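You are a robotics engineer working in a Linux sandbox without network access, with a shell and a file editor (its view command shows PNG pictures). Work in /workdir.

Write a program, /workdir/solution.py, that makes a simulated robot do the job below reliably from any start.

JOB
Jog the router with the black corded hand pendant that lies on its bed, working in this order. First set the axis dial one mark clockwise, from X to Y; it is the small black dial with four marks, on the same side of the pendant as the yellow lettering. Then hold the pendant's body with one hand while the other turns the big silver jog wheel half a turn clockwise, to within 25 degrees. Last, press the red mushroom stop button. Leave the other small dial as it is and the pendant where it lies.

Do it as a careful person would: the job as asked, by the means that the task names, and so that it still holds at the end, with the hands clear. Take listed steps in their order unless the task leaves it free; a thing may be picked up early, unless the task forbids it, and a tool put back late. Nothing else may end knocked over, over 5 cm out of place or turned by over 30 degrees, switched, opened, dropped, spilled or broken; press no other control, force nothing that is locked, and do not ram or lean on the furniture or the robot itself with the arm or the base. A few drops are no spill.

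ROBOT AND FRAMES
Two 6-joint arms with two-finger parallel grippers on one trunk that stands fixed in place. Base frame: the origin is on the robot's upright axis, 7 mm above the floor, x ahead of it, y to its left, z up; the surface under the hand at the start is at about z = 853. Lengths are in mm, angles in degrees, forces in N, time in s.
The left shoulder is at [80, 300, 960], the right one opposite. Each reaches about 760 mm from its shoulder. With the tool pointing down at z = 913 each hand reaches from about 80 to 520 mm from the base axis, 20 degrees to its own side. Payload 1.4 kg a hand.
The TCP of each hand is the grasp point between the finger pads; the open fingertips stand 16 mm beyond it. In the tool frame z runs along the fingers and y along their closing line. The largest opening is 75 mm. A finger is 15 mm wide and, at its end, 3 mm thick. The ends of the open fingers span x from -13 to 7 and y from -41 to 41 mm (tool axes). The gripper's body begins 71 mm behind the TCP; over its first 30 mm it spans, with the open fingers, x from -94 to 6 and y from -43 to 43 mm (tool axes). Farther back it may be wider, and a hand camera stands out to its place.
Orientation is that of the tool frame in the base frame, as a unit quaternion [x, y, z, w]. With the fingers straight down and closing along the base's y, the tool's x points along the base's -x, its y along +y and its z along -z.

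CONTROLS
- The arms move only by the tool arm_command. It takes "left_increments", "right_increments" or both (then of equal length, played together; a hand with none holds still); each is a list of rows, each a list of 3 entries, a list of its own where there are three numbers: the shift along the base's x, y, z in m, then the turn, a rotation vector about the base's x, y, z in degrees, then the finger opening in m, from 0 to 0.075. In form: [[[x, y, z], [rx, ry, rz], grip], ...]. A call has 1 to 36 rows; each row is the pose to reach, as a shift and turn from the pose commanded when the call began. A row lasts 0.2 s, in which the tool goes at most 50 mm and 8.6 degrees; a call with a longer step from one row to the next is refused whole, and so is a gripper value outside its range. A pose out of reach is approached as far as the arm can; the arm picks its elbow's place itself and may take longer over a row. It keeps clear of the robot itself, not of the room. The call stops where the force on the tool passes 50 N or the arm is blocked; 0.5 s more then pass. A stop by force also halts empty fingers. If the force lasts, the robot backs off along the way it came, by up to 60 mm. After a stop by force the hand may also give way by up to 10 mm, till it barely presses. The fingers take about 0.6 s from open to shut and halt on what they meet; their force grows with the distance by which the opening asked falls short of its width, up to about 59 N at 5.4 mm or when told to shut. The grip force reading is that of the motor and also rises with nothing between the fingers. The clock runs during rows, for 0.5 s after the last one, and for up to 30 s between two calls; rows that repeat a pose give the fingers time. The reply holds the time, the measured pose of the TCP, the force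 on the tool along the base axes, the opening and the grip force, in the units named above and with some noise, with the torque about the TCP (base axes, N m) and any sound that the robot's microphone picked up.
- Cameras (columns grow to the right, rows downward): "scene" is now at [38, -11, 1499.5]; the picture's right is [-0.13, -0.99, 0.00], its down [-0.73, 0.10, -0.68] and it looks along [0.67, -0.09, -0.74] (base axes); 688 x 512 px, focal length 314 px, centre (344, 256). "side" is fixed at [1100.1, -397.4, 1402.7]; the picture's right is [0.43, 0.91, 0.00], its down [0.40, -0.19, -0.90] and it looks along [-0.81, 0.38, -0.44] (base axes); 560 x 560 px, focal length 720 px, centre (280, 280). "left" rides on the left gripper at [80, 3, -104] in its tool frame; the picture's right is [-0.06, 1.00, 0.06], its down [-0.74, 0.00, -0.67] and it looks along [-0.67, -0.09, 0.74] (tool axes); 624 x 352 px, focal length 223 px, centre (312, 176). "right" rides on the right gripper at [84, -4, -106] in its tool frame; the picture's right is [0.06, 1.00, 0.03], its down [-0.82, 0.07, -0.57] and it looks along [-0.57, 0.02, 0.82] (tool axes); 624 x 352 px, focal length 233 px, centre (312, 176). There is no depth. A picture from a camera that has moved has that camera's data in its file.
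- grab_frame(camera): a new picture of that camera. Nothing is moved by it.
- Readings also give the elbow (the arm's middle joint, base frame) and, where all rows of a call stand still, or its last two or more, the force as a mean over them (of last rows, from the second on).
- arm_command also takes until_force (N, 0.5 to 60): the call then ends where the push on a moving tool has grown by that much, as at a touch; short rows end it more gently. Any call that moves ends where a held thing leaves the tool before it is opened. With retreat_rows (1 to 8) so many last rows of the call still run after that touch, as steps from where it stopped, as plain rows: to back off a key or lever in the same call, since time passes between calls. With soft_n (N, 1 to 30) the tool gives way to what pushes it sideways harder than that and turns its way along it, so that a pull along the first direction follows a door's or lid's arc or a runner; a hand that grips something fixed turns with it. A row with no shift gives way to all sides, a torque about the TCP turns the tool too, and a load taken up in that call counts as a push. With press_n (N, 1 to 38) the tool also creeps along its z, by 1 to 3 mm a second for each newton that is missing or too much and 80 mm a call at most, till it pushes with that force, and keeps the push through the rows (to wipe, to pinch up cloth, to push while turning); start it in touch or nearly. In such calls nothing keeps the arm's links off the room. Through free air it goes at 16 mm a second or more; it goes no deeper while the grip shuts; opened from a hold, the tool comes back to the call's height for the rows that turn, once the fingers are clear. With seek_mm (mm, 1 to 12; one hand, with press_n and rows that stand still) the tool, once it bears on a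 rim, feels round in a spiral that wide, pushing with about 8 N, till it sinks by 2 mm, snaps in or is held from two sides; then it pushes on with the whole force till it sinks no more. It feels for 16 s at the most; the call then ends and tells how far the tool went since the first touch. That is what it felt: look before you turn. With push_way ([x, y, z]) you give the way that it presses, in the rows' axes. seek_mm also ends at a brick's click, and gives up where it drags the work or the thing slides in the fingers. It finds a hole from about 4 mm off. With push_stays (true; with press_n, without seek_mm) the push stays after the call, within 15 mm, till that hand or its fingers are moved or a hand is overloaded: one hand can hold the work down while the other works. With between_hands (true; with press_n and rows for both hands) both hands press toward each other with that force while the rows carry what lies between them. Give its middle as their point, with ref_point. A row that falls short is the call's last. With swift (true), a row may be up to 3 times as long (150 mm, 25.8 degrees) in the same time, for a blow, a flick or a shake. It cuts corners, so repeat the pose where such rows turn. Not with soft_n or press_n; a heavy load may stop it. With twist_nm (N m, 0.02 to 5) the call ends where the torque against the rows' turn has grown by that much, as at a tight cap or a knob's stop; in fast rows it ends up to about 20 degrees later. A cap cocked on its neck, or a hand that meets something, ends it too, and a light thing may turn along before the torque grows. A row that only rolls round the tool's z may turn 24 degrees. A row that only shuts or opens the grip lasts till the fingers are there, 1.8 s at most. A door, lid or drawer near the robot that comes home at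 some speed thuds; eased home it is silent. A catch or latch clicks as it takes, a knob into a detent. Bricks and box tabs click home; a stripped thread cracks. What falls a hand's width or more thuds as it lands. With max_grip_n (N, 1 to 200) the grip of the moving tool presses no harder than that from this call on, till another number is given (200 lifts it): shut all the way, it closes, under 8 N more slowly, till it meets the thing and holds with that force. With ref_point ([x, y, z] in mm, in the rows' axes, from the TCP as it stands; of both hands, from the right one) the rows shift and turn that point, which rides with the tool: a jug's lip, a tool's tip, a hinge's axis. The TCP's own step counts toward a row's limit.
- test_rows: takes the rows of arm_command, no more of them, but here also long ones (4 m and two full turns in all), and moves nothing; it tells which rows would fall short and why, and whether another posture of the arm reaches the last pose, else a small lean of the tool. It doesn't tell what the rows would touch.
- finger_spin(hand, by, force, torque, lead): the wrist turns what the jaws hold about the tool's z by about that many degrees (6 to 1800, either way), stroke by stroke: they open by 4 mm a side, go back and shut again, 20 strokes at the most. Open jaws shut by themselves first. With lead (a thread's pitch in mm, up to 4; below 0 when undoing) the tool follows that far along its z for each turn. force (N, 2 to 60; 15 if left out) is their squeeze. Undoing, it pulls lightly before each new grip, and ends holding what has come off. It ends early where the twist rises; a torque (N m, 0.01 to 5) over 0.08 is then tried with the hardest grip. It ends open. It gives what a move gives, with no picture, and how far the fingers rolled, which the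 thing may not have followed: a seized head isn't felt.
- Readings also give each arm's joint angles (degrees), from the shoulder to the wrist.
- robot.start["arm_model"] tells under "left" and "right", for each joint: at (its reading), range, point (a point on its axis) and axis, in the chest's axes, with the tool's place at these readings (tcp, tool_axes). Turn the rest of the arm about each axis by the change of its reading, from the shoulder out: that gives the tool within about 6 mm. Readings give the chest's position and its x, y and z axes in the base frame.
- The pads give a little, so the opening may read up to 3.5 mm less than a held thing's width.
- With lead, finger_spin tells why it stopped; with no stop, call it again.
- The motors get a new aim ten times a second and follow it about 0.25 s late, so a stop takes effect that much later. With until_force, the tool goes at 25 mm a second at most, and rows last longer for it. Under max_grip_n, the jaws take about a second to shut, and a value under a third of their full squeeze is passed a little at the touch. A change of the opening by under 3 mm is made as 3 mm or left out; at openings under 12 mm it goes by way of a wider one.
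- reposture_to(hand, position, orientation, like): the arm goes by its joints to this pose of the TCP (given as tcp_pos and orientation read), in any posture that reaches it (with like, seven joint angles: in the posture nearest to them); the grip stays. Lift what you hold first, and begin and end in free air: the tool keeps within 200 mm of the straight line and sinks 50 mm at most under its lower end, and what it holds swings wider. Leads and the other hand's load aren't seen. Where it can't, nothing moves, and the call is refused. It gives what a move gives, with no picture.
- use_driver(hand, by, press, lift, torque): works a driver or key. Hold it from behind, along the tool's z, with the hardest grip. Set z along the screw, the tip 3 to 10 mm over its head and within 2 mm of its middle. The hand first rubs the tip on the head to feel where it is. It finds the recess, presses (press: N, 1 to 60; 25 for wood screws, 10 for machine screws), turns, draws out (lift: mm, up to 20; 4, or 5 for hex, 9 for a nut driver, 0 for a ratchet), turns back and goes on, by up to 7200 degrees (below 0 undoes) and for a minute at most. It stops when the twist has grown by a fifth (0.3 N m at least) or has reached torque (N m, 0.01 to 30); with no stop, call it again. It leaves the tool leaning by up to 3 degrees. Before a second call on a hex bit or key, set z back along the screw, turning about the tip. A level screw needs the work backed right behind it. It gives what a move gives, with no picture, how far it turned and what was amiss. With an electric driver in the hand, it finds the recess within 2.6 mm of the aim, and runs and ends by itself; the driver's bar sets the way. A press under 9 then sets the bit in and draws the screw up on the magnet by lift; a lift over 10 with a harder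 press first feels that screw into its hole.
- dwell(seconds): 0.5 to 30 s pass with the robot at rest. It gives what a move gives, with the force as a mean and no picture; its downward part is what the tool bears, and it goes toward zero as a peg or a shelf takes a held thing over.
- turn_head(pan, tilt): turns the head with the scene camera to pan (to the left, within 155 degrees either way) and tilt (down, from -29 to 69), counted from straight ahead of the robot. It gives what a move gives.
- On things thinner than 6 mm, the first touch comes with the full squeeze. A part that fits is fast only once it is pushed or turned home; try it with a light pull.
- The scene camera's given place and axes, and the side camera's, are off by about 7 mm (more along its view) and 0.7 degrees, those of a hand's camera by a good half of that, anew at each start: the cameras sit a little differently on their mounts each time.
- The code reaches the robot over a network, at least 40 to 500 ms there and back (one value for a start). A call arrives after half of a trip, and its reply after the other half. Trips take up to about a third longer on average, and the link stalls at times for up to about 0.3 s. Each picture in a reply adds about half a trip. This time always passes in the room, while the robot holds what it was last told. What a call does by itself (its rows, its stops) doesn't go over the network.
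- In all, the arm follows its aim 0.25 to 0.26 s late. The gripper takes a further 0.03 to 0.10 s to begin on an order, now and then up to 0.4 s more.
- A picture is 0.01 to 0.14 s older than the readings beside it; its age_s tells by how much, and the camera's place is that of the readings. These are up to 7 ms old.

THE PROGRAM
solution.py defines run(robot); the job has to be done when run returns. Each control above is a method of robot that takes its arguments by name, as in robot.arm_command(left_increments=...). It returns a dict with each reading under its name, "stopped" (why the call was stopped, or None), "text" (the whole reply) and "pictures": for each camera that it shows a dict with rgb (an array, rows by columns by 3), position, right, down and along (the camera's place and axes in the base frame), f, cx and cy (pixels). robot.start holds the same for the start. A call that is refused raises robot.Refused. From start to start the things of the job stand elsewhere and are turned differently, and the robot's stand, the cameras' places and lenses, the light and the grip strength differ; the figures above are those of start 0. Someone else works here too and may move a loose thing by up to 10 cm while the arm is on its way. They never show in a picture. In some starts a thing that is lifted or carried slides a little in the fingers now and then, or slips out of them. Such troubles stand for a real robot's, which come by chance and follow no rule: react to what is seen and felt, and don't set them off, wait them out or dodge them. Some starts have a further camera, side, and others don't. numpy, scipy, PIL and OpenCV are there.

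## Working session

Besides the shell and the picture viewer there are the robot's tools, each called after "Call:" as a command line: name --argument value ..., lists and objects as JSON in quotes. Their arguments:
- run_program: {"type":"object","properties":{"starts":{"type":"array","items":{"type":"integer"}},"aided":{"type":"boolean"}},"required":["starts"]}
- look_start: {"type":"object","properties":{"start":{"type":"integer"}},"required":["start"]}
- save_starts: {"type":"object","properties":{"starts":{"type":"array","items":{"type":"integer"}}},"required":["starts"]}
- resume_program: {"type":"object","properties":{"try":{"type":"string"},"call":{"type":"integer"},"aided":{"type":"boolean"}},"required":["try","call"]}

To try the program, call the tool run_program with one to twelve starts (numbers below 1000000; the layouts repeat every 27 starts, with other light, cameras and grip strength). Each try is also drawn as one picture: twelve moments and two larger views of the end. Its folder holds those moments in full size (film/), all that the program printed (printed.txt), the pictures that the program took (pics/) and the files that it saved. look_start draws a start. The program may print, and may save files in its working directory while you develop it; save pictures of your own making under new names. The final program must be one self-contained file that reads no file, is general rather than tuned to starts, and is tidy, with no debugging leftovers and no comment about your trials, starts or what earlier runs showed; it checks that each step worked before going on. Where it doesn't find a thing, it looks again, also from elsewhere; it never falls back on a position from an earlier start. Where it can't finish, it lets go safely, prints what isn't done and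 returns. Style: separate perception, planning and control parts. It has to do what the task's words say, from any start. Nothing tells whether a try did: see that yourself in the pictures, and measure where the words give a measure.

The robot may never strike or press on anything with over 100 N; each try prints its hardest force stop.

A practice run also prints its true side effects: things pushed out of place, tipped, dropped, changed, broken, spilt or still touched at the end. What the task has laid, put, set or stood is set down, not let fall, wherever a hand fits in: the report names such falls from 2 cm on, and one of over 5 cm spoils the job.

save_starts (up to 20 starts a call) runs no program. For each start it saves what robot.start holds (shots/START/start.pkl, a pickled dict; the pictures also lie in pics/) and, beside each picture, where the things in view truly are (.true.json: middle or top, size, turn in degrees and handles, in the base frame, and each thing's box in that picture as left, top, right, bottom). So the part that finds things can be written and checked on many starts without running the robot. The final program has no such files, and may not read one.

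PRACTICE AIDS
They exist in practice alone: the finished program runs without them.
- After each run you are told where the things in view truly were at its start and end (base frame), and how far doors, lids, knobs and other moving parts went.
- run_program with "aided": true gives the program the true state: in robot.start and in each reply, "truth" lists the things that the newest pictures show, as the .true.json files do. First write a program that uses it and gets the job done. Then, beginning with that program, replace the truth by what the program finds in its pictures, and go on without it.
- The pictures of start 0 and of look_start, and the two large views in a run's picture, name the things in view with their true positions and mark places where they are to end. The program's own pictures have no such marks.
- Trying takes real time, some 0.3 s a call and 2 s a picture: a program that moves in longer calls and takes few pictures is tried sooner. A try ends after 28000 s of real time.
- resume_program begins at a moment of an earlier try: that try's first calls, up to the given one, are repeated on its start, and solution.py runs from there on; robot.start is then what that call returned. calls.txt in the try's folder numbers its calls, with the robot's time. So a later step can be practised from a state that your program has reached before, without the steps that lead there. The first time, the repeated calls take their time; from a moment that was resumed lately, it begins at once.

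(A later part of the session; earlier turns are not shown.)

```bash
cd /workdir && sed -n 485,495p solution.py && sed -n 805,870p solution.py && sed -n 895,1353p solution.py
```

```text
    surprise = wrap(settings - expected)
    return expected + surprise[np.argmax(scores - np.minimum((surprise / tolerance) ** 2, 2))]


def stop_is_down(picture, pose, hands):
    """Whether the pendant fits the picture better with its stop button pressed than without."""
    down, up = (track_pendant(picture, pose, hands, (0, 0, PANEL_Z), False, model).support
                for model in (PRESSED_SOLIDS, SOLIDS))
    return down > up


            poses = pinch_poses(AXIS_DIAL, 51.5 + drop, bearing - setting - way * ahead, tilt, lean)
            sweep = turn(Z_AXIS, np.linspace(0, -way * (stroke + 3), 3), AXIS_DIAL)
            found = self.possible(poses, handicap + drop ** 2, width + 15 + gain / 4, width, ["axis dial"], None, sweep)
            grasps += [grasp._replace(stroke=way * stroke) for grasp in found if stroke > 0]
        return self.ranked(grasps)

    def hold_grasps(self):
        """Holds on the housing: across its width, by its moulded end loop, or from above."""
        y, z, bearing, tilt = grid((52, 60, 68), (19, 22), (90, -90), TILTS).T
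        poses = pinch_poses(np.outer(y, Y_AXIS), z, bearing, tilt)
        grasps = self.possible(poses, (z - 19) / 6, FULL_OPENING, BODY_WIDTH, ["body"], 0)

        bearing, skew, tilt, lean = grid((90, -90), range(-15, 16, 5), TILTS, (-6, 0, 6)).T
        poses = pinch_poses((0, 98, 0), 20, bearing + skew, tilt, lean)
        extra = 5 + (skew / 10) ** 2 + (lean / 8) ** 2
        grasps += self.possible(poses, extra, 62, 2 * (LOOP_X + LOOP_RADIUS), ["loop", "body"], 2.5)

        flip, back, skew, tilt, lean = grid((1, -1), (0, 180), (-10, 0, 10), TILTS[2:16], range(-20, 21, 10)).T
        for x, y, way in ((0, LOOP_Y, 0), (5, LOOP_Y, 0), (10, 105.7, -20), (13, 104.5, -35), (LOOP_X, 95, -90)):
            places = np.c_[flip * x, y + 0 * flip, LOOP_Z + 0 * flip]
            poses = hand_poses(places, flip * way + back + skew, tilt, lean, (2, 0, 11.5))
            extra = 6 + 2 * (way != 0) + (skew / 10) ** 2 + (lean / 20) ** 2
            grasps += self.possible(poses, extra, 19, 2 * LOOP_RADIUS, ["loop", "body"], 0.5)

        bearing, tilt = grid(range(0, 360, 10), TILTS).T
        for x, y in product((-27, 27), (-76, -10, 40, 50, 75)):
            poses = hand_poses((x, y, PANEL_Z + TIP_RADIUS), bearing, tilt, 0, TIP_CORNER)
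            grasps += self.possible(poses, 20, 0, 0, ["body"])
        return self.ranked(grasps)

    def wheel_grips(self, holds, angle):
        """Pinches of the wheel's rim that turn it toward an angle beside one of these holds."""
        step, width = 5, 2 * RIM_RADIUS
        bearings = -np.sign(angle) * np.arange(0, 360, step)
        rise, beyond, tilt, bearing = grid((0, 2.5), (2.5, 0), np.r_[TILTS[:15], 60:73:2], bearings).T
        poses = pinch_poses(WHEEL + apply(turn(Z_AXIS, bearing), X_AXIS) * beyond[:, None], 51.5 + rise, bearing, tilt)
        grips = []
        for side, arm in self.arms.items():
            others = distinct([hold for hold in holds if hold.side != side], 8)
            if not others:
                continue
            alone = self.rate(arm, poses, width + 22, ["rim", "skirt"]) + (rise - beyond) / 1.5
            good = np.isfinite(alone)
            outline = self.outline(arm, poses[good], width + 22)
            for hold in others:
                cost = alone.copy()
                cost[good] += self.crowding(outline, hold)
                cost = worst = cost.reshape(-1, len(bearings))
                for steps in range(1, 13):
                    worst = np.maximum(worst, np.roll(cost, -steps, 1))
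                    if steps in (3, 4, 6, 9, 12) and np.isfinite(worst.min()):
                        total = hold.cost + worst.min() + 0.4 * max(abs(angle) / (steps * step), 1)
                        grips.append(Grasp(total, side, poses[worst.argmin()], width + 22, width,
                                           np.sign(angle) * steps * step, hold))
        return self.permitted(self.ranked(grips))

    def stop_pushes(self):
        """Poses just over the stop button's domed cap, with the fingertips astride its middle."""
        bearing, tilt = grid(range(0, 360, 5), TILTS).T
        places = STOP_BUTTON + apply(turn(Z_AXIS, bearing), (-1.5, 0, CAP_TOP + TIP_RADIUS + 3))
        poses = hand_poses(places, bearing, tilt, 0, TIP_CORNER)
        extra = tilt / 15 + np.maximum(tilt - 40, 0) / 5  # a level hand gives way too much at the wrist
        pushes = self.possible(poses, extra, 12, 0, ["stop"], None, shift(grid([0], [0], (-10, 0))))
        yaws = [self.arms[push.side].kinematics.joints(self.arms[push.side].pendant @ push.pose)[4] for push in pushes]
        return self.ranked([push._replace(cost=push.cost + abs(yaw) / 15) for push, yaw in zip(pushes, yaws)])

# ======================================================================================
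# Control
# ======================================================================================

STROKE_YIELD = 0.98  # the share of a hand's swing that is not lost to the give of wrist and pads


def eased(count):
    """Fractions of a move that begins and ends gently."""
    return (1 - np.cos(np.linspace(0, np.pi, int(count) + 2)[1:])) / 2


class Arm:
    """One arm with its gripper and camera. Its goals are poses in the pendant's frame.

    The readings are off by an amount that changes slowly with the posture, so each arm keeps its
    own idea of where the pendant lies: the pose that agrees with its readings and its camera.
    """
    SLACK = np.array([0.08, 0.68, 0.35, 0.1, 0.35, 0.3])  # how far friction holds a joint back
    STIFFNESS = np.array([1400, 1400, 1400, 190, 190, 190])  # N mm a degree

    def __init__(self, robot, side):
        self.robot, self.side = robot, side
        self.kinematics = Kinematics(robot.start, side)
        self.opening, self.load, self.lead, self.clicks = FULL_OPENING, 0, np.zeros(6), 0
        self.pendant, self.located, self.obstacles, self.sighted = None, None, [], False
        self.read(robot.start)
        self.rest = self.kinematics.joints(shift([0, 0, 130]) @ turn(Y_AXIS, -15, self.pose[:3, 3]) @ self.pose)
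        self.picture = Picture(robot.start["pictures"][side])
        self.mount = find_fingers(self.picture, inverse(self.picture.pose) @ self.pose, self.width).pose
        self.camera = inverse(self.mount)[:3, 3]

    def read(self, reply):
        rotation = Rotation.from_quat(reply[self.side + "_orientation"]).as_matrix()
        self.reply, self.pose = reply, make_pose(rotation, reply[self.side + "_tcp_pos"])
        self.joints, self.width = self.kinematics.joints(self.pose), reply[self.side + "_opening"]

    def place(self):
        """The hand's pose in the pendant's frame."""
        return inverse(self.pendant) @ self.pose

    def displaced(self, earlier):
        """Whether the pendant lies well away from where it was found earlier, if it was."""
        return earlier is not None and norm((self.pendant - earlier)[:2, 3]) > 25

    def miss(self, goal):
        """The way that the fingertips still have to go, in the base's axes."""
        return apply(self.pendant @ goal, TIP_CORNER) - apply(self.pose, TIP_CORNER)

    def above(self, goal, height):
        """The pose to which the shoulder alone raises this one."""
        return inverse(self.pendant) @ self.kinematics.raised(self.pendant @ goal, height)

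    def play(self, aims, **options):
        """Sends the joints' aims, of which the first is the present one, as rows of tool moves."""
        tool, path = self.kinematics.tool, [aims[0]]
        for aim in aims[1:]:
            before, after = tool(path[-1]), tool(aim)
            parts = max(norm((after - before)[:3, 3]) / 45, norm(rotation_between(before, after)) / 8)
            path.extend(np.linspace(path[-1], aim, int(parts) + 2)[1:])
        poses = tool(np.array(path + path[-1:]))
        for first in range(0, len(poses) - 1, 36):
            rows = make_rows(poses[first], poses[first + 1:first + 37], self.opening)
            self.read(self.robot.arm_command(**{self.side + "_increments": rows}, **options))
            self.clicks += "click" in str(self.reply.get("heard"))
            self.sighted = False
            if self.reply["stopped"]:
                self.load, self.lead = 0, np.zeros(6)
                raise Setback(f"the {self.side} arm was stopped: {self.reply['stopped']}")
            if "would meet" in self.reply["text"]:
                raise Setback(f"the {self.side} arm comes too near the rest of the robot")

    def aim(self, joints):
        """Where to aim the joints, past their friction and the load, to have them at these angles."""
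        return joints + self.lead + self.load * self.kinematics.levers(joints) / self.STIFFNESS

    def follow(self, path):
        aims = [self.aim(self.joints)]
        for joints, step in zip(path, np.diff([self.joints, *path], axis=0)):
            self.lead = np.clip(self.lead + 12 * step, -self.SLACK, self.SLACK)
            aims.append(self.aim(joints))
        self.play(aims)

    def glide(self, joints):
        """Goes through free air, evenly in all joints."""
        pose = self.kinematics.tool(joints)
        size = max(norm((pose - self.pose)[:3, 3]) / 24, norm(rotation_between(self.pose, pose)) / 4.5)
        self.follow(self.joints + np.outer(eased(size + 1), joints - self.joints))

    def parked(self):
        return np.abs(self.joints - self.rest).max() < 5

    def park(self):
        if not self.parked():
            self.glide(self.rest)

    def travel(self, goal):
        if not np.isfinite(self.kinematics.strain(self.pendant @ goal, leeway=10)):
            raise Setback(f"the {self.side} arm cannot reach far enough")
        self.glide(self.kinematics.joints(self.pendant @ goal))

    def nudge(self, offset):
        """Shifts the fingertips a short way with the elbow still, which keeps the move exact."""
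        moving, change = [0, 1, 3], np.zeros(6)
        for _ in range(2):
            change[moving] = np.linalg.solve(self.kinematics.tip_slopes(self.joints + change / 2)[moving].T, offset)
        self.follow(self.joints + np.outer(eased(norm(offset) / 5), change))

    def swing(self, centre, angle, goal=None):
        """Turns the hand clockwise about an upright axis; a free hand can be eased onto a goal."""
        shares, start = eased(abs(angle) / 3), self.place()
        poses = turn(Z_AXIS, -angle * shares, centre) @ start
        if goal is not None:
            rest = inverse(poses[-1]) @ goal
            poses = (poses @ shift(np.outer(shares, rest[:3, 3]))
                     @ twist(np.outer(shares, rotation_between(np.eye(4), rest))))
        self.follow(self.kinematics.joints(self.pendant @ poses))
        return -rotation_between(start, self.place())[2]

    def bear_down(self, force):
        """Has the soft joints press the fingertips straight down with this force."""
        before = self.aim(self.joints)
        self.load = force
        self.lead = np.clip(force * self.kinematics.levers(self.joints) / 200, -1, 1) * self.SLACK
        self.play(np.linspace(before, self.aim(self.joints), 5))

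    def open_jaws(self, opening):
        self.opening = opening
        self.play([self.joints] * 4, max_grip_n=200)

    def shut_jaws(self, force):
        """Relaxes the joints, so that the hand does not creep on, and shuts the fingers."""
        self.bear_down(0)
        self.opening = 0
        self.play([self.joints] * 6, max_grip_n=force)

    def holds(self, grasp):
        if grasp.width:
            return -4 < self.width - grasp.width < 6
        return norm(self.miss(grasp.pose)) < 12

    def grip(self, grasp, force):
        self.shut_jaws(force)
        if not self.holds(grasp):
            raise Setback(f"the {self.side} fingers met {self.width} mm, not {grasp.width:.0f} mm")

    def withdraw(self):
        """Lets go and rises clear of the controls."""
        if self.load:
            self.bear_down(0)
        if self.opening < self.width - 2:
            self.open_jaws(min(self.width + 10, FULL_OPENING))
        for _ in range(3):
            lowest = min(tip_height(self.place()), apply(self.place(), self.camera)[2] - 15)
            if lowest < CRANK_TOP + 5:
                self.follow(np.linspace(self.joints, self.kinematics.joints(
                    self.kinematics.raised(self.pose, CRANK_TOP + 20 - lowest)), 10)[1:])

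    def view(self):
        """The newest picture, the pendant's pose in it, and the solids that may hide its parts."""
        pose = self.mount @ inverse(self.place())
        solids = hand_solids(self.mount, self.width) + [apply(pose, solid) for solid in self.obstacles]
        return self.picture, pose, solids

    def look(self, close=False):
        """Finds the pendant in a new picture. A close look only corrects a recent finding."""
        self.picture = Picture(self.robot.grab_frame(camera=self.side)["pictures"][self.side])
        focus = np.clip(apply(self.place(), PAD), [-20, -60, 30], [20, 90, 60])
        for rough, least_support in ((False, 0.3),) if close else ((False, 0.62), (True, 0.36)):
            fit = track_pendant(*self.view(), focus, rough)
            pendant = self.pose @ inverse(self.mount) @ fit.pose
            least_support += 0.02 * min(norm(apply(pendant - self.pendant, focus)), 8)
            if fit.support > least_support and fit.count > 45 and fit.doubt < 2.4:
                self.pendant, self.sighted = pendant, True
                break
        if self.displaced(self.located):
            raise Setback("the pendant has moved")
        return self.sighted

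    def look_from(self, goal, opening=FULL_OPENING):
        self.opening = opening
        self.travel(goal)
        if not self.look():
            raise Setback(f"the {self.side} camera does not find the pendant where it was")

    def home_in(self, goal, across, upward):
        """Nudges the fingertips to a goal until a picture shows them within these tolerances.

        Tells whether they got there, and did not land on something on the way down.
        """
        unspent, unseen = np.zeros(3), 0
        for count in range(8):
            unseen = 0 if self.sighted or self.look(close=True) else unseen + 1
            if unseen == 3:
                raise Setback(f"the {self.side} camera has lost sight of the pendant")
            miss = self.miss(goal)
            errors = np.abs([miss @ self.pose[:3, 1], norm(miss[:2]), miss[2]])
            if self.sighted and (errors < np.multiply([across, across + 1, upward], 1 + count // 5)).all():
                return True
            if norm(miss) > 70:
                break
            self.nudge(miss)
            unspent += self.miss(goal)
            if unspent[2] < -16 or norm(unspent) > 30:
                self.nudge(-unspent)
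                break
        return False

    def reach(self, grasp, entry):
        """Brings the hand down onto a grasp, lined up from entry mm above it."""
        self.opening = grasp.opening
        self.travel(self.above(grasp.pose, max(CRANK_TOP + 12 - tip_height(grasp.pose), entry + 10)))
        if not (self.look() or self.look(close=True)):
            raise Setback(f"the {self.side} camera has lost sight of the pendant")
        for _ in range(3):
            lined_up = self.home_in(shift(entry * Z_AXIS) @ grasp.pose, 0.8 if grasp.width == BODY_WIDTH else 2, 4)
            if lined_up and self.home_in(grasp.pose, 2, 2):
                return
        raise Setback(f"the {self.side} hand does not get to its place")


class Job:
    """The three steps, each checked before the next. Any of them can be taken up again."""

    def __init__(self, robot):
        self.robot, self.troubles = robot, (Setback, robot.Refused, np.linalg.LinAlgError)
        self.arms = {side: Arm(robot, side) for side in ("left", "right")}
        self.planner = Planner(robot, self.arms)
        self.bed_z = self.arms["left"].pose[2, 3] - 30  # roughly: the hands start just over the bed
        self.dial, self.wheel, self.wheel_goal, self.stop_touched = MARK_X, 0, None, False
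        self.grasp = None  # the one being tried
        self.crank_views = []  # what the pictures have shown of the crank pin since it was last read

    def sightings(self):
        """Rough poses of the pendant, from one camera and one turn of the head after another."""
        cameras = [name for name in ("scene", "side", "left", "right") if name in self.robot.start["pictures"]]
        for gaze in (None, (0, 48), (25, 45), (-25, 45), (0, 60)):
            if gaze:
                self.robot.turn_head(pan=gaze[0], tilt=gaze[1])
            for camera in cameras:
                pendant = find_pendant(Picture(self.robot.grab_frame(camera=camera)["pictures"][camera]), self.bed_z)
                if pendant is not None:
                    yield pendant

    def confirm(self, arm, pendant):
        """Whether a hand's camera finds the pendant near this rough pose."""
        earlier, arm.pendant, arm.located = arm.located, pendant, None
        arm.opening = FULL_OPENING
        arm.travel(self.planner.viewpoint(arm, PANEL_Z * Z_AXIS, 220, headroom=35))
        if arm.look():
            if arm.displaced(earlier):
                self.planner.failures.clear()
            arm.located = arm.pendant
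            self.crank_views.append(crank_scores(*arm.view()))
        arm.park()
        return arm.located is not None

    def locate(self):
        """Finds the pendant afresh and has each hand take a look at it."""
        for arm in self.arms.values():
            arm.park()
        for pendant in self.sightings():
            if all(self.confirm(arm, pendant) for arm in self.arms.values()):
                return
        raise Setback("the cameras do not find the pendant")

    def approach(self, plan, what):
        """Takes the best hand near its grasp, and has it choose again from what it sees there."""
        grasp = self.grasp = best(plan(), what)
        arm = self.arms[grasp.side]
        focus = np.clip(apply(grasp.pose, PAD), [0, -48, 45], [0, 60, 45])
        arm.look_from(self.planner.viewpoint(arm, focus, 190, headroom=25, grasp=grasp, hold=grasp.hold))
        self.grasp = best(similar(plan(), grasp), what)
        return arm, self.grasp

    def check_dial(self):
        """Reads the axis dial with both hands' cameras. After a click they need only confirm the mark."""
        scores = 0
        for arm in sorted(self.arms.values(), key=Arm.parked):
            arm.look_from(self.planner.viewpoint(arm, AXIS_DIAL + BLADE_TOP * Z_AXIS, 150))
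            scores = scores + pointer_scores(*arm.view())
            self.crank_views.append(crank_scores(*arm.view()))
            arm.park()
        reading = likeliest(DIAL_SETTINGS, scores, self.dial, 6)
        if self.dial != MARK_Y or abs(reading - MARK_Y) > 10:
            self.dial = reading

    def turn_dial(self):
        """Turns the axis dial in small steps until it clicks in at Y, or must be there by the angle."""
        arm, grasp = self.approach(lambda: self.planner.dial_grasps(self.dial), "the axis dial")
        arm.reach(grasp, 15)
        arm.grip(grasp, 40)
        start, lay, way = arm.place(), arm.pendant, np.sign(grasp.stroke)
        slip = 2 if grasp.width == BLADE_WIDTH else 6  # how far the blade may lag behind the fingers
        arm.bear_down(2)
        for step in [min(abs(grasp.stroke), 10)] + [4.5] * 12:
            clicks = arm.clicks
            arm.swing(AXIS_DIAL, way * step)
            if not arm.look(close=True):
                arm.look()
            self.dial = MARK_Y - grasp.stroke - rotation_between(start, arm.place())[2]
            to_go, dragged = way * (MARK_Y - self.dial), abs(rotation_between(lay, arm.pendant)[2])
            if arm.clicks > clicks and to_go < 18:
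                self.dial = MARK_Y
                break
            if to_go < -slip or dragged > 12:
                break
            if dragged > 4:
                arm.bear_down(8)
        arm.withdraw()
        if arm.clicks > clicks and abs(to_go) < 12:
            self.dial = MARK_Y

    def set_dial(self):
        for count in range(4):
            self.check_dial()
            if abs(self.dial - MARK_Y) < 5:
                return
            if count < 3:
                self.turn_dial()
        raise Setback("the axis dial does not go to Y")

    def wheel_to_go(self):
        return HALF_TURN if self.wheel_goal is None else self.wheel_goal - self.wheel

    def holds(self):
        """Holds on the housing, from best to worst, that leave the other hand room at the wheel."""
        return (grip.hold for grip in self.planner.wheel_grips(self.planner.hold_grasps(), HALF_TURN))

    def take_hold(self):
        arm, hold = self.approach(self.holds, "the housing while the other turns the wheel")
        arm.reach(hold, 22 if hold.width else 8)
        if hold.width:
            arm.grip(hold, 25)
        arm.bear_down(1 if hold.width else 5)
        arm.look(close=True)
        return hold._replace(pose=arm.place())

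    def check_hold(self, arm, hold):
        self.arms[hold.side].read(arm.reply)
        if not self.arms[hold.side].holds(hold):
            self.grasp = hold
            raise Setback("the housing slipped from the hand that held it")

    def check_wheel(self, arm, hold):
        """Reads the wheel's crank pin from two sides."""
        readings, arm.opening = [], FULL_OPENING
        for aside in (-20, 20, 0, -35, 35):
            arm.travel(self.planner.viewpoint(arm, WHEEL + WHEEL_TOP * Z_AXIS, 150, aside=aside, hold=hold))
            scores = arm.look() * crank_scores(*arm.view())
            if scores.any():
                readings.append(scores)
            if len(readings) == 2:
                self.wheel = likeliest(WHEEL_SETTINGS, sum(readings + self.crank_views), self.wheel, 10)
                self.crank_views = []
                return
        raise Setback(f"the {arm.side} camera gets no clear view of the wheel")

    def stroke_wheel(self, arm, grip):
        """Turns the wheel toward its goal, pinching its rim anew for each stroke, until a pinch misses."""
        raised = shift(3 * Z_AXIS) @ grip.pose
        for _ in range(16):
            arm.shut_jaws(15)
            self.check_hold(arm, grip.hold)
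            if not arm.holds(grip):
                return
            angle = arm.swing(WHEEL, min(self.wheel_to_go() / STROKE_YIELD, grip.stroke, key=abs))
            self.wheel += STROKE_YIELD * angle
            arm.open_jaws(grip.opening)
            if abs(self.wheel_to_go()) < 6 or not arm.home_in(turn(Z_AXIS, -angle, WHEEL) @ raised, 5, 4):
                return
            arm.swing(WHEEL, -angle, raised)
            if not arm.home_in(grip.pose, 2, 2.5):
                return

    def turn_wheel(self):
        hold = self.take_hold()
        arm = self.arms["left" if hold.side == "right" else "right"]
        arm.obstacles = hand_solids(hold.pose, hold.width)
        for _ in range(8):
            self.check_wheel(arm, hold)
            if self.wheel_goal is None:
                self.wheel_goal = self.wheel + HALF_TURN
            if abs(self.wheel_to_go()) < 9:
                return
            _, grip = self.approach(lambda: self.planner.wheel_grips([hold], self.wheel_to_go()), "the wheel")
            arm.reach(grip, 15)
            self.stroke_wheel(arm, grip)
            arm.withdraw()
        raise Setback("the wheel does not follow the hand")

    def keep_centred(self, arm, push):
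        """Holds the fingertips back from creeping off the stop button's dome."""
        arm.look(close=True)
        miss = arm.miss(push.pose)
        if norm(miss[:2]) > 8 or miss[2] > 25:
            raise Setback("the fingertips slide off the stop button")
        if norm(miss[:2]) > 2.5:
            arm.nudge(miss * [0.8, 0.8, 0])

    def press_stop(self):
        """Presses the stop button harder and harder until it clicks."""
        arm, push = self.approach(self.planner.stop_pushes, "the stop button")
        if self.stop_touched and stop_is_down(*arm.view()):
            return
        arm.reach(push, 8)
        clicks, self.stop_touched = arm.clicks, True
        for force in (3, 6, 9, 12, 15, 18, 21, 26, 31):
            arm.bear_down(force)
            if arm.clicks == clicks:
                self.keep_centred(arm, push)
            if arm.clicks > clicks:
                break
        arm.withdraw()
        arm.look_from(self.planner.viewpoint(arm, STOP_BUTTON + PANEL_Z * Z_AXIS, 170))
        if not stop_is_down(*arm.view()):
            raise Setback("the stop button does not stay down")

    def clear_hands(self):
        """Takes both hands away, the one that holds the housing last."""
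        for arm in sorted(self.arms.values(), key=lambda arm: not arm.obstacles):
            for _ in range(3):
                try:
                    if arm.pendant is not None:
                        arm.withdraw()
                    arm.park()
                    break
                except self.troubles as trouble:
                    print(f"While letting go: {trouble}")
            arm.obstacles = []

    def attempt(self, step):
        """Does a step; after a setback it lets go, looks again and starts the step over."""
        for count in range(7):
            try:
                self.grasp = None
                if count or self.arms["left"].pendant is None:
                    self.locate()
                step()
                return True
            except self.troubles as trouble:
                print(f"Setback: {trouble}")
                if self.grasp:
                    self.planner.failures.append(self.grasp)
            finally:
                self.clear_hands()
        return False


def run(robot):
    job = Job(robot)
    steps = [(job.set_dial, "axis dial to Y"), (job.turn_wheel, "half turn of the wheel"),
             (job.set_dial, "last check of the axis dial"), (job.press_stop, "stop button")]
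    for index, (step, _) in enumerate(steps):
        if not job.attempt(step):
            print("Not done: " + ", ".join(name for _, name in steps[index:]))
            return
    turned = HALF_TURN + job.wheel - job.wheel_goal
    print(f"Done: axis dial at Y, wheel turned by {turned:.0f} degrees, stop button pressed.")
```

Call:
run_program --starts '[27000,27001,27002,27003,27004,27005,27006,27007,27008]' --aided false

```text
start 27000: the program ran to its end; ended at 239 s after 146 calls; force stops 0; side effects: none; picture: runs/025_start27000/film.png
truly, at the start (base frame, mm): axis selector dial middle [577.0, 38.0, 902.0], turned to -15.0 degrees (shut -45.0, open 45.0); jog pendant middle [559.0, 33.0, 872.0], turned -136.0 degrees; jog wheel middle [520.0, 72.0, 902.0], turned to 0.0 degrees (shut 0.0, open 360.0); emergency stop button middle [596.0, -5.0, 911.0], slid to 0.0 (shut 0.0, open 4.0); pendant cord middle [569.0, 272.0, 714.0]; step selector dial middle [553.0, 15.0, 902.0], turned to 0.0 degrees (shut -35.0, open 35.0); brass setting block middle [720.0, 242.0, 863.0], turned -87.0 degrees; seat slat middle [748.0, -543.0, 859.0], turned 9.0 degrees; wooden clamp knob middle [786.0, 87.0, 916.0], turned to -128.0 degrees (shut -180.0, open 1800.0); computer mouse middle [740.0, -15.0, 870.0], turned -8.0 degrees
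truly, at the end (base frame, mm): axis selector dial middle [587.0, 46.0, 902.0], turned to 15.0 degrees (shut -45.0, open 45.0); jog pendant middle [569.0, 42.0, 872.0], turned -141.0 degrees; jog wheel middle [533.0, 86.0, 902.0], turned to 180.3 degrees (shut 0.0, open 360.0); emergency stop button middle [602.0, 1.0, 906.0], slid to 4.5 (shut 0.0, open 4.0); step selector dial middle [561.0, 25.0, 902.0], turned to 0.0 degrees (shut -35.0, open 35.0); pendant cord middle [578.0, 281.0, 710.0]; brass setting block middle [720.0, 242.0, 863.0], turned -87.0 degrees
truly, parts that move: axis selector dial turns from -45 (shut) to 45 (open) degrees: -15 at the start, -15 to 15.9 on the way, 15 at the end; jog wheel turns from 0 (shut) to 360 (open) degrees: 0 at the start, 0 to 180.3 on the way, 180.3 at the end; emergency stop button slides from 0 (shut) to 4 (open) mm: 0 at the start, 0 to 4.5 on the way, 4.5 at the end; step selector dial turns from -35 (shut) to 35 (open) degrees: 0 at the start, 0 to 0 on the way, 0 at the end; wooden clamp knob turns from -180 (shut) to 1800 (open) degrees: -128 at the start, -128 to -128 on the way, -128 at the end; primary mouse button slides from 0 (shut) to 2 (open) mm: -0 at the start, -0 to -0 on the way, -0 at the end; secondary mouse button slides from 0 (shut) to 2 (open) mm: -0 at the start, -0 to -0 on the way, -0 at the end; wooden clamp arm turns from 0 (shut) to 80 (open) degrees: 0 at the start, 0 to 0 on the way, 0 at the end
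Done: axis dial at Y, wheel turned by 176 degrees, stop button pressed.

start 27001: the program ran to its end; ended at 360 s after 214 calls; force stops 0; side effects: none; picture: runs/025_start27001/film.png
truly, at the start (base frame, mm): axis selector dial middle [649.0, 87.0, 908.0], turned to -15.0 degrees (shut -45.0, open 45.0); jog pendant middle [668.0, 88.0, 878.0], turned 29.0 degrees; jog wheel middle [695.0, 40.0, 908.0], turned to 0.0 degrees (shut 0.0, open 360.0); emergency stop button middle [642.0, 134.0, 917.0], slid to 0.0 (shut 0.0, open 4.0); pendant cord middle [661.0, 210.0, 822.0]; step selector dial middle [678.0, 104.0, 908.0], turned to 0.0 degrees (shut -35.0, open 35.0); brass setting block middle [801.0, 294.0, 870.0], turned -87.0 degrees
truly, at the end (base frame, mm): axis selector dial middle [651.0, 87.0, 908.0], turned to 15.0 degrees (shut -45.0, open 45.0); jog pendant middle [670.0, 87.0, 878.0], turned 29.0 degrees; jog wheel middle [696.0, 39.0, 908.0], turned to 180.4 degrees (shut 0.0, open 360.0); emergency stop button middle [644.0, 133.0, 913.0], slid to 4.5 (shut 0.0, open 4.0); pendant cord middle [662.0, 210.0, 822.0]; step selector dial middle [680.0, 103.0, 908.0], turned to -0.0 degrees (shut -35.0, open 35.0); brass setting block middle [801.0, 294.0, 870.0], turned -87.0 degrees
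truly, parts that move: axis selector dial turns from -45 (shut) to 45 (open) degrees: -15 at the start, -15.1 to 16.5 on the way, 15 at the end; jog wheel turns from 0 (shut) to 360 (open) degrees: 0 at the start, 0 to 180.5 on the way, 180.4 at the end; emergency stop button slides from 0 (shut) to 4 (open) mm: 0 at the start, 0 to 4.5 on the way, 4.5 at the end; step selector dial turns from -35 (shut) to 35 (open) degrees: 0 at the start, 0 to 0 on the way, -0 at the end; wooden clamp knob turns from -180 (shut) to 1800 (open) degrees: -128 at the start, -128 to -128 on the way, -128 at the end; primary mouse button slides from 0 (shut) to 2 (open) mm: -0 at the start, -0 to -0 on the way, -0 at the end; scroll wheel turns from 0 (shut) to 360 (open) degrees: 0 at the start, 0 to 0 on the way, 0 at the end; secondary mouse button slides from 0 (shut) to 2 (open) mm: -0 at the start, -0 to -0 on the way, -0 at the end
Done: axis dial at Y, wheel turned by 182 degrees, stop button pressed.

start 27002: the program ran to its end; ended at 253 s after 151 calls; force stops 0; side effects: none; picture: runs/025_start27002/film.png
truly, at the start (base frame, mm): axis selector dial middle [496.0, 76.0, 901.0], turned to -15.0 degrees (shut -45.0, open 45.0); jog pendant middle [514.0, 76.0, 871.0], turned 27.0 degrees; jog wheel middle [539.0, 27.0, 901.0], turned to 0.0 degrees (shut 0.0, open 360.0); emergency stop button middle [491.0, 123.0, 909.0], slid to 0.0 (shut 0.0, open 4.0); pendant cord middle [529.0, 201.0, 813.0]; step selector dial middle [525.0, 91.0, 901.0], turned to 0.0 degrees (shut -35.0, open 35.0); brass setting block middle [710.0, 288.0, 861.0], turned -84.0 degrees; wooden clamp knob middle [782.0, 136.0, 914.0], turned to -128.0 degrees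 (shut -180.0, open 1800.0); seat slat middle [776.0, -494.0, 857.0], turned 14.0 degrees; computer mouse middle [737.0, 13.0, 869.0], turned -7.0 degrees; wooden clamp arm middle [808.0, 136.0, 869.0], turned to 0.0 degrees (shut 0.0, open 80.0)
truly, at the end (base frame, mm): axis selector dial middle [497.0, 77.0, 901.0], turned to 15.0 degrees (shut -45.0, open 45.0); jog pendant middle [516.0, 76.0, 871.0], turned 26.0 degrees; jog wheel middle [540.0, 26.0, 901.0], turned to 181.2 degrees (shut 0.0, open 360.0); emergency stop button middle [493.0, 124.0, 905.0], slid to 4.5 (shut 0.0, open 4.0); pendant cord middle [530.0, 202.0, 813.0]; step selector dial middle [527.0, 91.0, 901.0], turned to 0.0 degrees (shut -35.0, open 35.0); brass setting block middle [710.0, 288.0, 861.0], turned -84.0 degrees; wooden clamp knob middle [782.0, 136.0, 914.0], turned to -128.0 degrees (shut -180.0, open 1800.0)
truly, parts that move: axis selector dial turns from -45 (shut) to 45 (open) degrees: -15 at the start, -15 to 15 on the way, 15 at the end; jog wheel turns from 0 (shut) to 360 (open) degrees: 0 at the start, 0 to 181.2 on the way, 181.2 at the end; emergency stop button slides from 0 (shut) to 4 (open) mm: 0 at the start, 0 to 4.5 on the way, 4.5 at the end; step selector dial turns from -35 (shut) to 35 (open) degrees: 0 at the start, 0 to 0 on the way, 0 at the end; wooden clamp knob turns from -180 (shut) to 1800 (open) degrees: -128 at the start, -128 to -128 on the way, -128 at the end; wooden clamp arm turns from 0 (shut) to 80 (open) degrees: 0 at the start, 0 to 0 on the way, 0 at the end; secondary mouse button slides from 0 (shut) to 2 (open) mm: -0 at the start, -0 to -0 on the way, -0 at the end; spindle head slides from -70 (shut) to 75 (open) mm: -0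 at the start, -0 to -0 on the way, -0 at the end
Done: axis dial at Y, wheel turned by 176 degrees, stop button pressed.

start 27003: the program ran to its end; ended at 339 s after 165 calls; force stops 0; side effects: none; picture: runs/025_start27003/film.png
truly, at the start (base frame, mm): axis selector dial middle [650.0, -93.0, 901.0], turned to -15.0 degrees (shut -45.0, open 45.0); jog pendant middle [636.0, -105.0, 871.0], turned -113.0 degrees; jog wheel middle [585.0, -84.0, 901.0], turned to -0.0 degrees (shut 0.0, open 360.0); emergency stop button middle [684.0, -126.0, 910.0], slid to 0.0 (shut 0.0, open 4.0); pendant cord middle [642.0, 172.0, 787.0]; step selector dial middle [637.0, -124.0, 901.0], turned to 0.0 degrees (shut -35.0, open 35.0); seat slat middle [705.0, -612.0, 858.0], turned 2.0 degrees
truly, at the end (base frame, mm): axis selector dial middle [651.0, -91.0, 901.0], turned to 15.0 degrees (shut -45.0, open 45.0); jog pendant middle [637.0, -103.0, 871.0], turned -113.0 degrees; jog wheel middle [585.0, -82.0, 901.0], turned to 183.4 degrees (shut 0.0, open 360.0); emergency stop button middle [685.0, -123.0, 906.0], slid to 4.5 (shut 0.0, open 4.0); step selector dial middle [638.0, -122.0, 901.0], turned to -0.0 degrees (shut -35.0, open 35.0); pendant cord middle [642.0, 173.0, 785.0]
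truly, parts that move: axis selector dial turns from -45 (shut) to 45 (open) degrees: -15 at the start, -15 to 15.3 on the way, 15 at the end; jog wheel turns from 0 (shut) to 360 (open) degrees: -0 at the start, -0.3 to 183.4 on the way, 183.4 at the end; emergency stop button slides from 0 (shut) to 4 (open) mm: 0 at the start, 0 to 4.5 on the way, 4.5 at the end; step selector dial turns from -35 (shut) to 35 (open) degrees: 0 at the start, 0 to 0 on the way, -0 at the end; primary mouse button slides from 0 (shut) to 2 (open) mm: -0 at the start, -0 to -0 on the way, -0 at the end; scroll wheel turns from 0 (shut) to 360 (open) degrees: 0 at the start, 0 to 0 on the way, 0 at the end; secondary mouse button slides from 0 (shut) to 2 (open) mm: -0 at the start, -0 to -0 on the way, -0 at the end; wooden clamp knob turns from -180 (shut) to 1800 (open) degrees: -128 at the start, -128 to -128 on the way, -128 at the end
Done: axis dial at Y, wheel turned by 182 degrees, stop button pressed.

start 27004: the program ran to its end; ended at 284 s after 175 calls; force stops 0; side effects: none; picture: runs/025_start27004/film.png
truly, at the start (base frame, mm): axis selector dial middle [557.0, 26.0, 912.0], turned to -15.0 degrees (shut -45.0, open 45.0); jog pendant middle [575.0, 20.0, 882.0], turned 10.0 degrees; jog wheel middle [584.0, -34.0, 912.0], turned to 0.0 degrees (shut 0.0, open 360.0); emergency stop button middle [566.0, 72.0, 920.0], slid to 0.0 (shut 0.0, open 4.0); pendant cord middle [596.0, 135.0, 818.0]; step selector dial middle [590.0, 32.0, 912.0], turned to 0.0 degrees (shut -35.0, open 35.0); brass setting block middle [775.0, 188.0, 873.0], turned -91.0 degrees
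truly, at the end (base frame, mm): axis selector dial middle [557.0, 24.0, 912.0], turned to 15.0 degrees (shut -45.0, open 45.0); jog pendant middle [575.0, 19.0, 882.0], turned 10.0 degrees; jog wheel middle [585.0, -36.0, 912.0], turned to 186.7 degrees (shut 0.0, open 360.0); emergency stop button middle [565.0, 71.0, 916.0], slid to 4.5 (shut 0.0, open 4.0); pendant cord middle [596.0, 134.0, 818.0]; step selector dial middle [589.0, 30.0, 912.0], turned to 0.0 degrees (shut -35.0, open 35.0); brass setting block middle [775.0, 188.0, 873.0], turned -91.0 degrees
truly, parts that move: axis selector dial turns from -45 (shut) to 45 (open) degrees: -15 at the start, -15 to 17.3 on the way, 15 at the end; jog wheel turns from 0 (shut) to 360 (open) degrees: 0 at the start, -0.3 to 186.7 on the way, 186.7 at the end; emergency stop button slides from 0 (shut) to 4 (open) mm: 0 at the start, 0 to 4.5 on the way, 4.5 at the end; step selector dial turns from -35 (shut) to 35 (open) degrees: 0 at the start, 0 to 0 on the way, 0 at the end; wooden clamp knob turns from -180 (shut) to 1800 (open) degrees: -128 at the start, -128 to -128 on the way, -128 at the end; wooden clamp arm turns from 0 (shut) to 80 (open) degrees: 0 at the start, 0 to 0 on the way, 0 at the end; brush skirt slides from 0 (shut) to 30 (open) mm: -0 at the start, -0 to -0 on the way, -0 at the end; spindle head slides from -70 (shut) to 75 (open) mm: -0 at the start, -0 to -0 on the way, -0 at the end
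Done: axis dial at Y, wheel turned by 182 degrees, stop button pressed.

start 27005: the program ran to its end; ended at 239 s after 143 calls; force stops 0; side effects: none; picture: runs/025_start27005/film.png
truly, at the start (base frame, mm): axis selector dial middle [590.0, 28.0, 910.0], turned to -15.0 degrees (shut -45.0, open 45.0); jog pendant middle [600.0, 12.0, 880.0], turned -30.0 degrees; jog wheel middle [572.0, -35.0, 910.0], turned to -0.0 degrees (shut 0.0, open 360.0); emergency stop button middle [626.0, 58.0, 919.0], slid to 0.0 (shut 0.0, open 4.0); pendant cord middle [627.0, 135.0, 812.0]; step selector dial middle [618.0, 11.0, 910.0], turned to 0.0 degrees (shut -35.0, open 35.0)
truly, at the end (base frame, mm): axis selector dial middle [591.0, 24.0, 910.0], turned to 15.0 degrees (shut -45.0, open 45.0); jog pendant middle [601.0, 9.0, 880.0], turned -30.0 degrees; jog wheel middle [573.0, -40.0, 910.0], turned to 176.4 degrees (shut 0.0, open 360.0); emergency stop button middle [627.0, 54.0, 914.0], slid to 4.5 (shut 0.0, open 4.0); pendant cord middle [629.0, 135.0, 811.0]; step selector dial middle [619.0, 8.0, 910.0], turned to 0.0 degrees (shut -35.0, open 35.0)
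truly, parts that move: axis selector dial turns from -45 (shut) to 45 (open) degrees: -15 at the start, -15 to 16.7 on the way, 15 at the end; jog wheel turns from 0 (shut) to 360 (open) degrees: -0 at the start, -0 to 176.4 on the way, 176.4 at the end; emergency stop button slides from 0 (shut) to 4 (open) mm: 0 at the start, 0 to 4.5 on the way, 4.5 at the end; step selector dial turns from -35 (shut) to 35 (open) degrees: 0 at the start, 0 to 0 on the way, 0 at the end; wooden clamp knob turns from -180 (shut) to 1800 (open) degrees: -128 at the start, -128 to -128 on the way, -128 at the end; wooden clamp arm turns from 0 (shut) to 80 (open) degrees: 0 at the start, 0 to 0 on the way, 0 at the end; primary mouse button slides from 0 (shut) to 2 (open) mm: -0 at the start, -0 to -0 on the way, -0 at the end; brush skirt slides from 0 (shut) to 30 (open) mm: -0 at the start, -0 to -0 on the way, -0 at the end
Done: axis dial at Y, wheel turned by 174 degrees, stop button pressed.

start 27006: the program ran to its end; ended at 267 s after 142 calls; force stops 0; side effects: none; picture: runs/025_start27006/film.png
truly, at the start (base frame, mm): axis selector dial middle [525.0, 89.0, 917.0], turned to -15.0 degrees (shut -45.0, open 45.0); jog pendant middle [507.0, 82.0, 887.0], turned -131.0 degrees; jog wheel middle [466.0, 118.0, 917.0], turned to 0.0 degrees (shut 0.0, open 360.0); emergency stop button middle [547.0, 48.0, 925.0], slid to 0.0 (shut 0.0, open 4.0); pendant cord middle [549.0, 316.0, 736.0]; step selector dial middle [503.0, 64.0, 917.0], turned to 0.0 degrees (shut -35.0, open 35.0); brass setting block middle [748.0, 290.0, 877.0], turned -87.0 degrees
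truly, at the end (base frame, mm): axis selector dial middle [525.0, 90.0, 917.0], turned to 15.0 degrees (shut -45.0, open 45.0); jog pendant middle [508.0, 82.0, 887.0], turned -130.0 degrees; jog wheel middle [465.0, 118.0, 917.0], turned to 182.2 degrees (shut 0.0, open 360.0); emergency stop button middle [548.0, 49.0, 921.0], slid to 4.5 (shut 0.0, open 4.0); step selector dial middle [504.0, 64.0, 917.0], turned to 0.0 degrees (shut -35.0, open 35.0); pendant cord middle [549.0, 316.0, 736.0]
truly, parts that move: axis selector dial turns from -45 (shut) to 45 (open) degrees: -15 at the start, -15 to 15 on the way, 15 at the end; jog wheel turns from 0 (shut) to 360 (open) degrees: 0 at the start, 0 to 182.2 on the way, 182.2 at the end; emergency stop button slides from 0 (shut) to 4 (open) mm: 0 at the start, 0 to 4.5 on the way, 4.5 at the end; step selector dial turns from -35 (shut) to 35 (open) degrees: 0 at the start, 0 to 0 on the way, 0 at the end; secondary mouse button slides from 0 (shut) to 2 (open) mm: -0 at the start, -0 to -0 on the way, -0 at the end; wooden clamp knob turns from -180 (shut) to 1800 (open) degrees: -128 at the start, -128 to -128 on the way, -128 at the end; wooden clamp arm turns from 0 (shut) to 80 (open) degrees: 0 at the start, 0 to 0 on the way, 0 at the end; scroll wheel turns from 0 (shut) to 360 (open) degrees: 0 at the start, 0 to 0 on the way, 0 at the end
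Done: axis dial at Y, wheel turned by 182 degrees, stop button pressed.

start 27007: the program ran to its end; ended at 233 s after 143 calls; force stops 0; side effects: none; picture: runs/025_start27007/film.png
truly, at the start (base frame, mm): axis selector dial middle [635.0, -47.0, 900.0], turned to -15.0 degrees (shut -45.0, open 45.0); jog pendant middle [617.0, -43.0, 870.0], turned -164.0 degrees; jog wheel middle [602.0, 10.0, 900.0], turned to 0.0 degrees (shut 0.0, open 360.0); emergency stop button middle [631.0, -93.0, 909.0], slid to 0.0 (shut 0.0, open 4.0); pendant cord middle [645.0, 278.0, 740.0]; step selector dial middle [603.0, -55.0, 900.0], turned to 0.0 degrees (shut -35.0, open 35.0); brass setting block middle [790.0, 262.0, 862.0], turned -89.0 degrees
truly, at the end (base frame, mm): axis selector dial middle [640.0, -47.0, 900.0], turned to 15.0 degrees (shut -45.0, open 45.0); jog pendant middle [622.0, -43.0, 870.0], turned -163.0 degrees; jog wheel middle [606.0, 10.0, 900.0], turned to 177.3 degrees (shut 0.0, open 360.0); emergency stop button middle [637.0, -94.0, 905.0], slid to 4.5 (shut 0.0, open 4.0); step selector dial middle [609.0, -56.0, 900.0], turned to 0.0 degrees (shut -35.0, open 35.0); pendant cord middle [645.0, 278.0, 740.0]; brass setting block middle [790.0, 262.0, 862.0], turned -89.0 degrees
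truly, parts that move: axis selector dial turns from -45 (shut) to 45 (open) degrees: -15 at the start, -17.4 to 15 on the way, 15 at the end; jog wheel turns from 0 (shut) to 360 (open) degrees: 0 at the start, 0 to 177.3 on the way, 177.3 at the end; emergency stop button slides from 0 (shut) to 4 (open) mm: 0 at the start, 0 to 4.5 on the way, 4.5 at the end; step selector dial turns from -35 (shut) to 35 (open) degrees: 0 at the start, 0 to 0 on the way, 0 at the end; secondary mouse button slides from 0 (shut) to 2 (open) mm: -0 at the start, -0 to -0 on the way, -0 at the end; scroll wheel turns from 0 (shut) to 360 (open) degrees: 0 at the start, 0 to 0 on the way, 0 at the end; primary mouse button slides from 0 (shut) to 2 (open) mm: -0 at the start, -0 to -0 on the way, -0 at the end; wooden clamp knob turns from -180 (shut) to 1800 (open) degrees: -128 at the start, -128 to -128 on the way, -128 at the end
Done: axis dial at Y, wheel turned by 176 degrees, stop button pressed.

start 27008: the program ran to its end; ended at 403 s after 239 calls; force stops 0; side effects: none; picture: runs/025_start27008/film.png
truly, at the start (base frame, mm): axis selector dial middle [534.0, 57.0, 899.0], turned to -15.0 degrees (shut -45.0, open 45.0); jog pendant middle [543.0, 73.0, 869.0], turned 89.0 degrees; jog wheel middle [598.0, 73.0, 899.0], turned to -0.0 degrees (shut 0.0, open 360.0); emergency stop button middle [490.0, 74.0, 908.0], slid to 0.0 (shut 0.0, open 4.0); step selector dial middle [534.0, 90.0, 899.0], turned to -0.0 degrees (shut -35.0, open 35.0); pendant cord middle [650.0, 308.0, 775.0]; brass setting block middle [734.0, 320.0, 860.0], turned -84.0 degrees; wooden clamp knob middle [809.0, 170.0, 913.0], turned to -128.0 degrees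 (shut -180.0, open 1800.0); computer mouse middle [768.0, 68.0, 868.0], turned -61.0 degrees
truly, at the end (base frame, mm): axis selector dial middle [534.0, 57.0, 899.0], turned to 15.0 degrees (shut -45.0, open 45.0); jog pendant middle [542.0, 73.0, 869.0], turned 90.0 degrees; jog wheel middle [598.0, 74.0, 899.0], turned to 177.0 degrees (shut 0.0, open 360.0); emergency stop button middle [489.0, 73.0, 903.0], slid to 4.5 (shut 0.0, open 4.0); step selector dial middle [533.0, 90.0, 899.0], turned to 0.0 degrees (shut -35.0, open 35.0); pendant cord middle [650.0, 308.0, 775.0]; brass setting block middle [734.0, 320.0, 860.0], turned -84.0 degrees; wooden clamp knob middle [809.0, 170.0, 913.0], turned to -128.0 degrees (shut -180.0, open 1800.0)
truly, parts that move: axis selector dial turns from -45 (shut) to 45 (open) degrees: -15 at the start, -15 to 15 on the way, 15 at the end; jog wheel turns from 0 (shut) to 360 (open) degrees: -0 at the start, -0 to 177 on the way, 177 at the end; emergency stop button slides from 0 (shut) to 4 (open) mm: 0 at the start, 0 to 4.5 on the way, 4.5 at the end; step selector dial turns from -35 (shut) to 35 (open) degrees: -0 at the start, -0 to -0 on the way, 0 at the end; wooden clamp knob turns from -180 (shut) to 1800 (open) degrees: -128 at the start, -128 to -128 on the way, -128 at the end; secondary mouse button slides from 0 (shut) to 2 (open) mm: -0 at the start, -0 to -0 on the way, -0 at the end; wooden clamp arm turns from 0 (shut) to 80 (open) degrees: 0 at the start, 0 to 0 on the way, 0 at the end; spindle head slides from -70 (shut) to 75 (open) mm: -0 at the start, -0 to -0 on the way, -0 at the end
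Done: axis dial at Y, wheel turned by 180 degrees, stop button pressed.
```

View /workdir/runs/025_start27003/film.png

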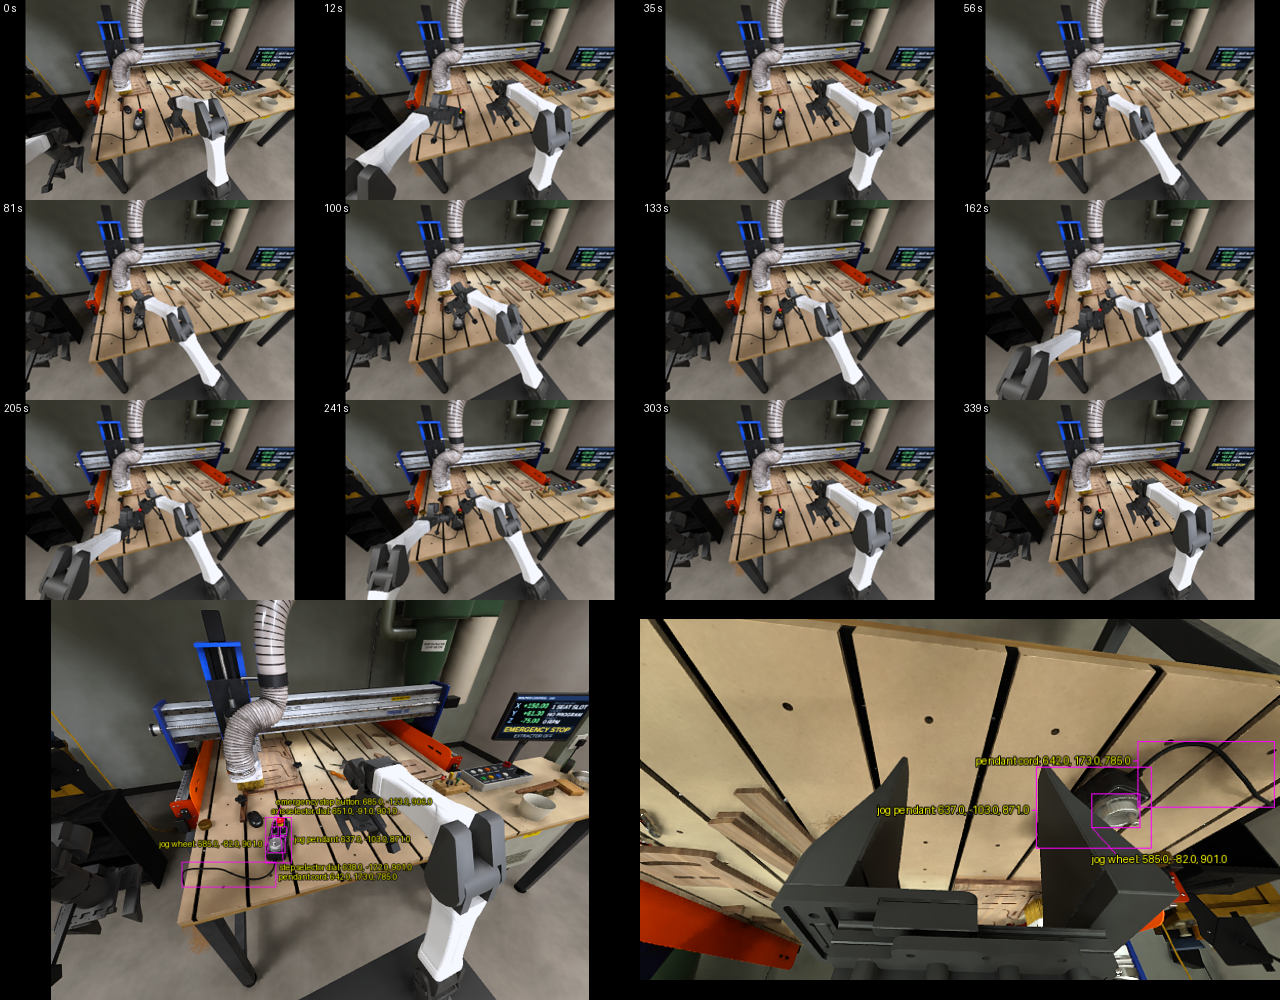

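```bash
cd /workdir && md5sum solution.py runs/025_start27003/solution.py && python3 -m py_compile solution.py && grep -n -i "open(\|truth\|imwrite\|pickle\|trace(" solution.py; sed -n 1,15p solution.py; grep -H -v "^Done" runs/02[345]_*/printed.txt
```

```text
35c375a70a1846551463c7664cf40e17  solution.py
35c375a70a1846551463c7664cf40e17  runs/025_start27003/solution.py
361:    return Fit(pose, agree @ edge_weights(edges), agree.sum(), np.sqrt(np.trace(covariance[3:, 3:])))
"""Jog a router with its hand pendant: set the axis dial, turn the wheel, press the stop.

Lengths are in mm and angles in degrees. A pose is a 4 x 4 matrix; most helpers take stacks of
them. The pendant's frame has its origin under the middle of the housing, y toward the stop
button and z up.
"""
from collections import namedtuple
from itertools import product

import cv2
import numpy as np
from scipy.ndimage import map_coordinates, maximum_filter1d
from scipy.spatial.distance import cdist
from scipy.spatial.transform import Rotation

runs/024_start27025/printed.txt:Setback: the stop button does not stay down
```

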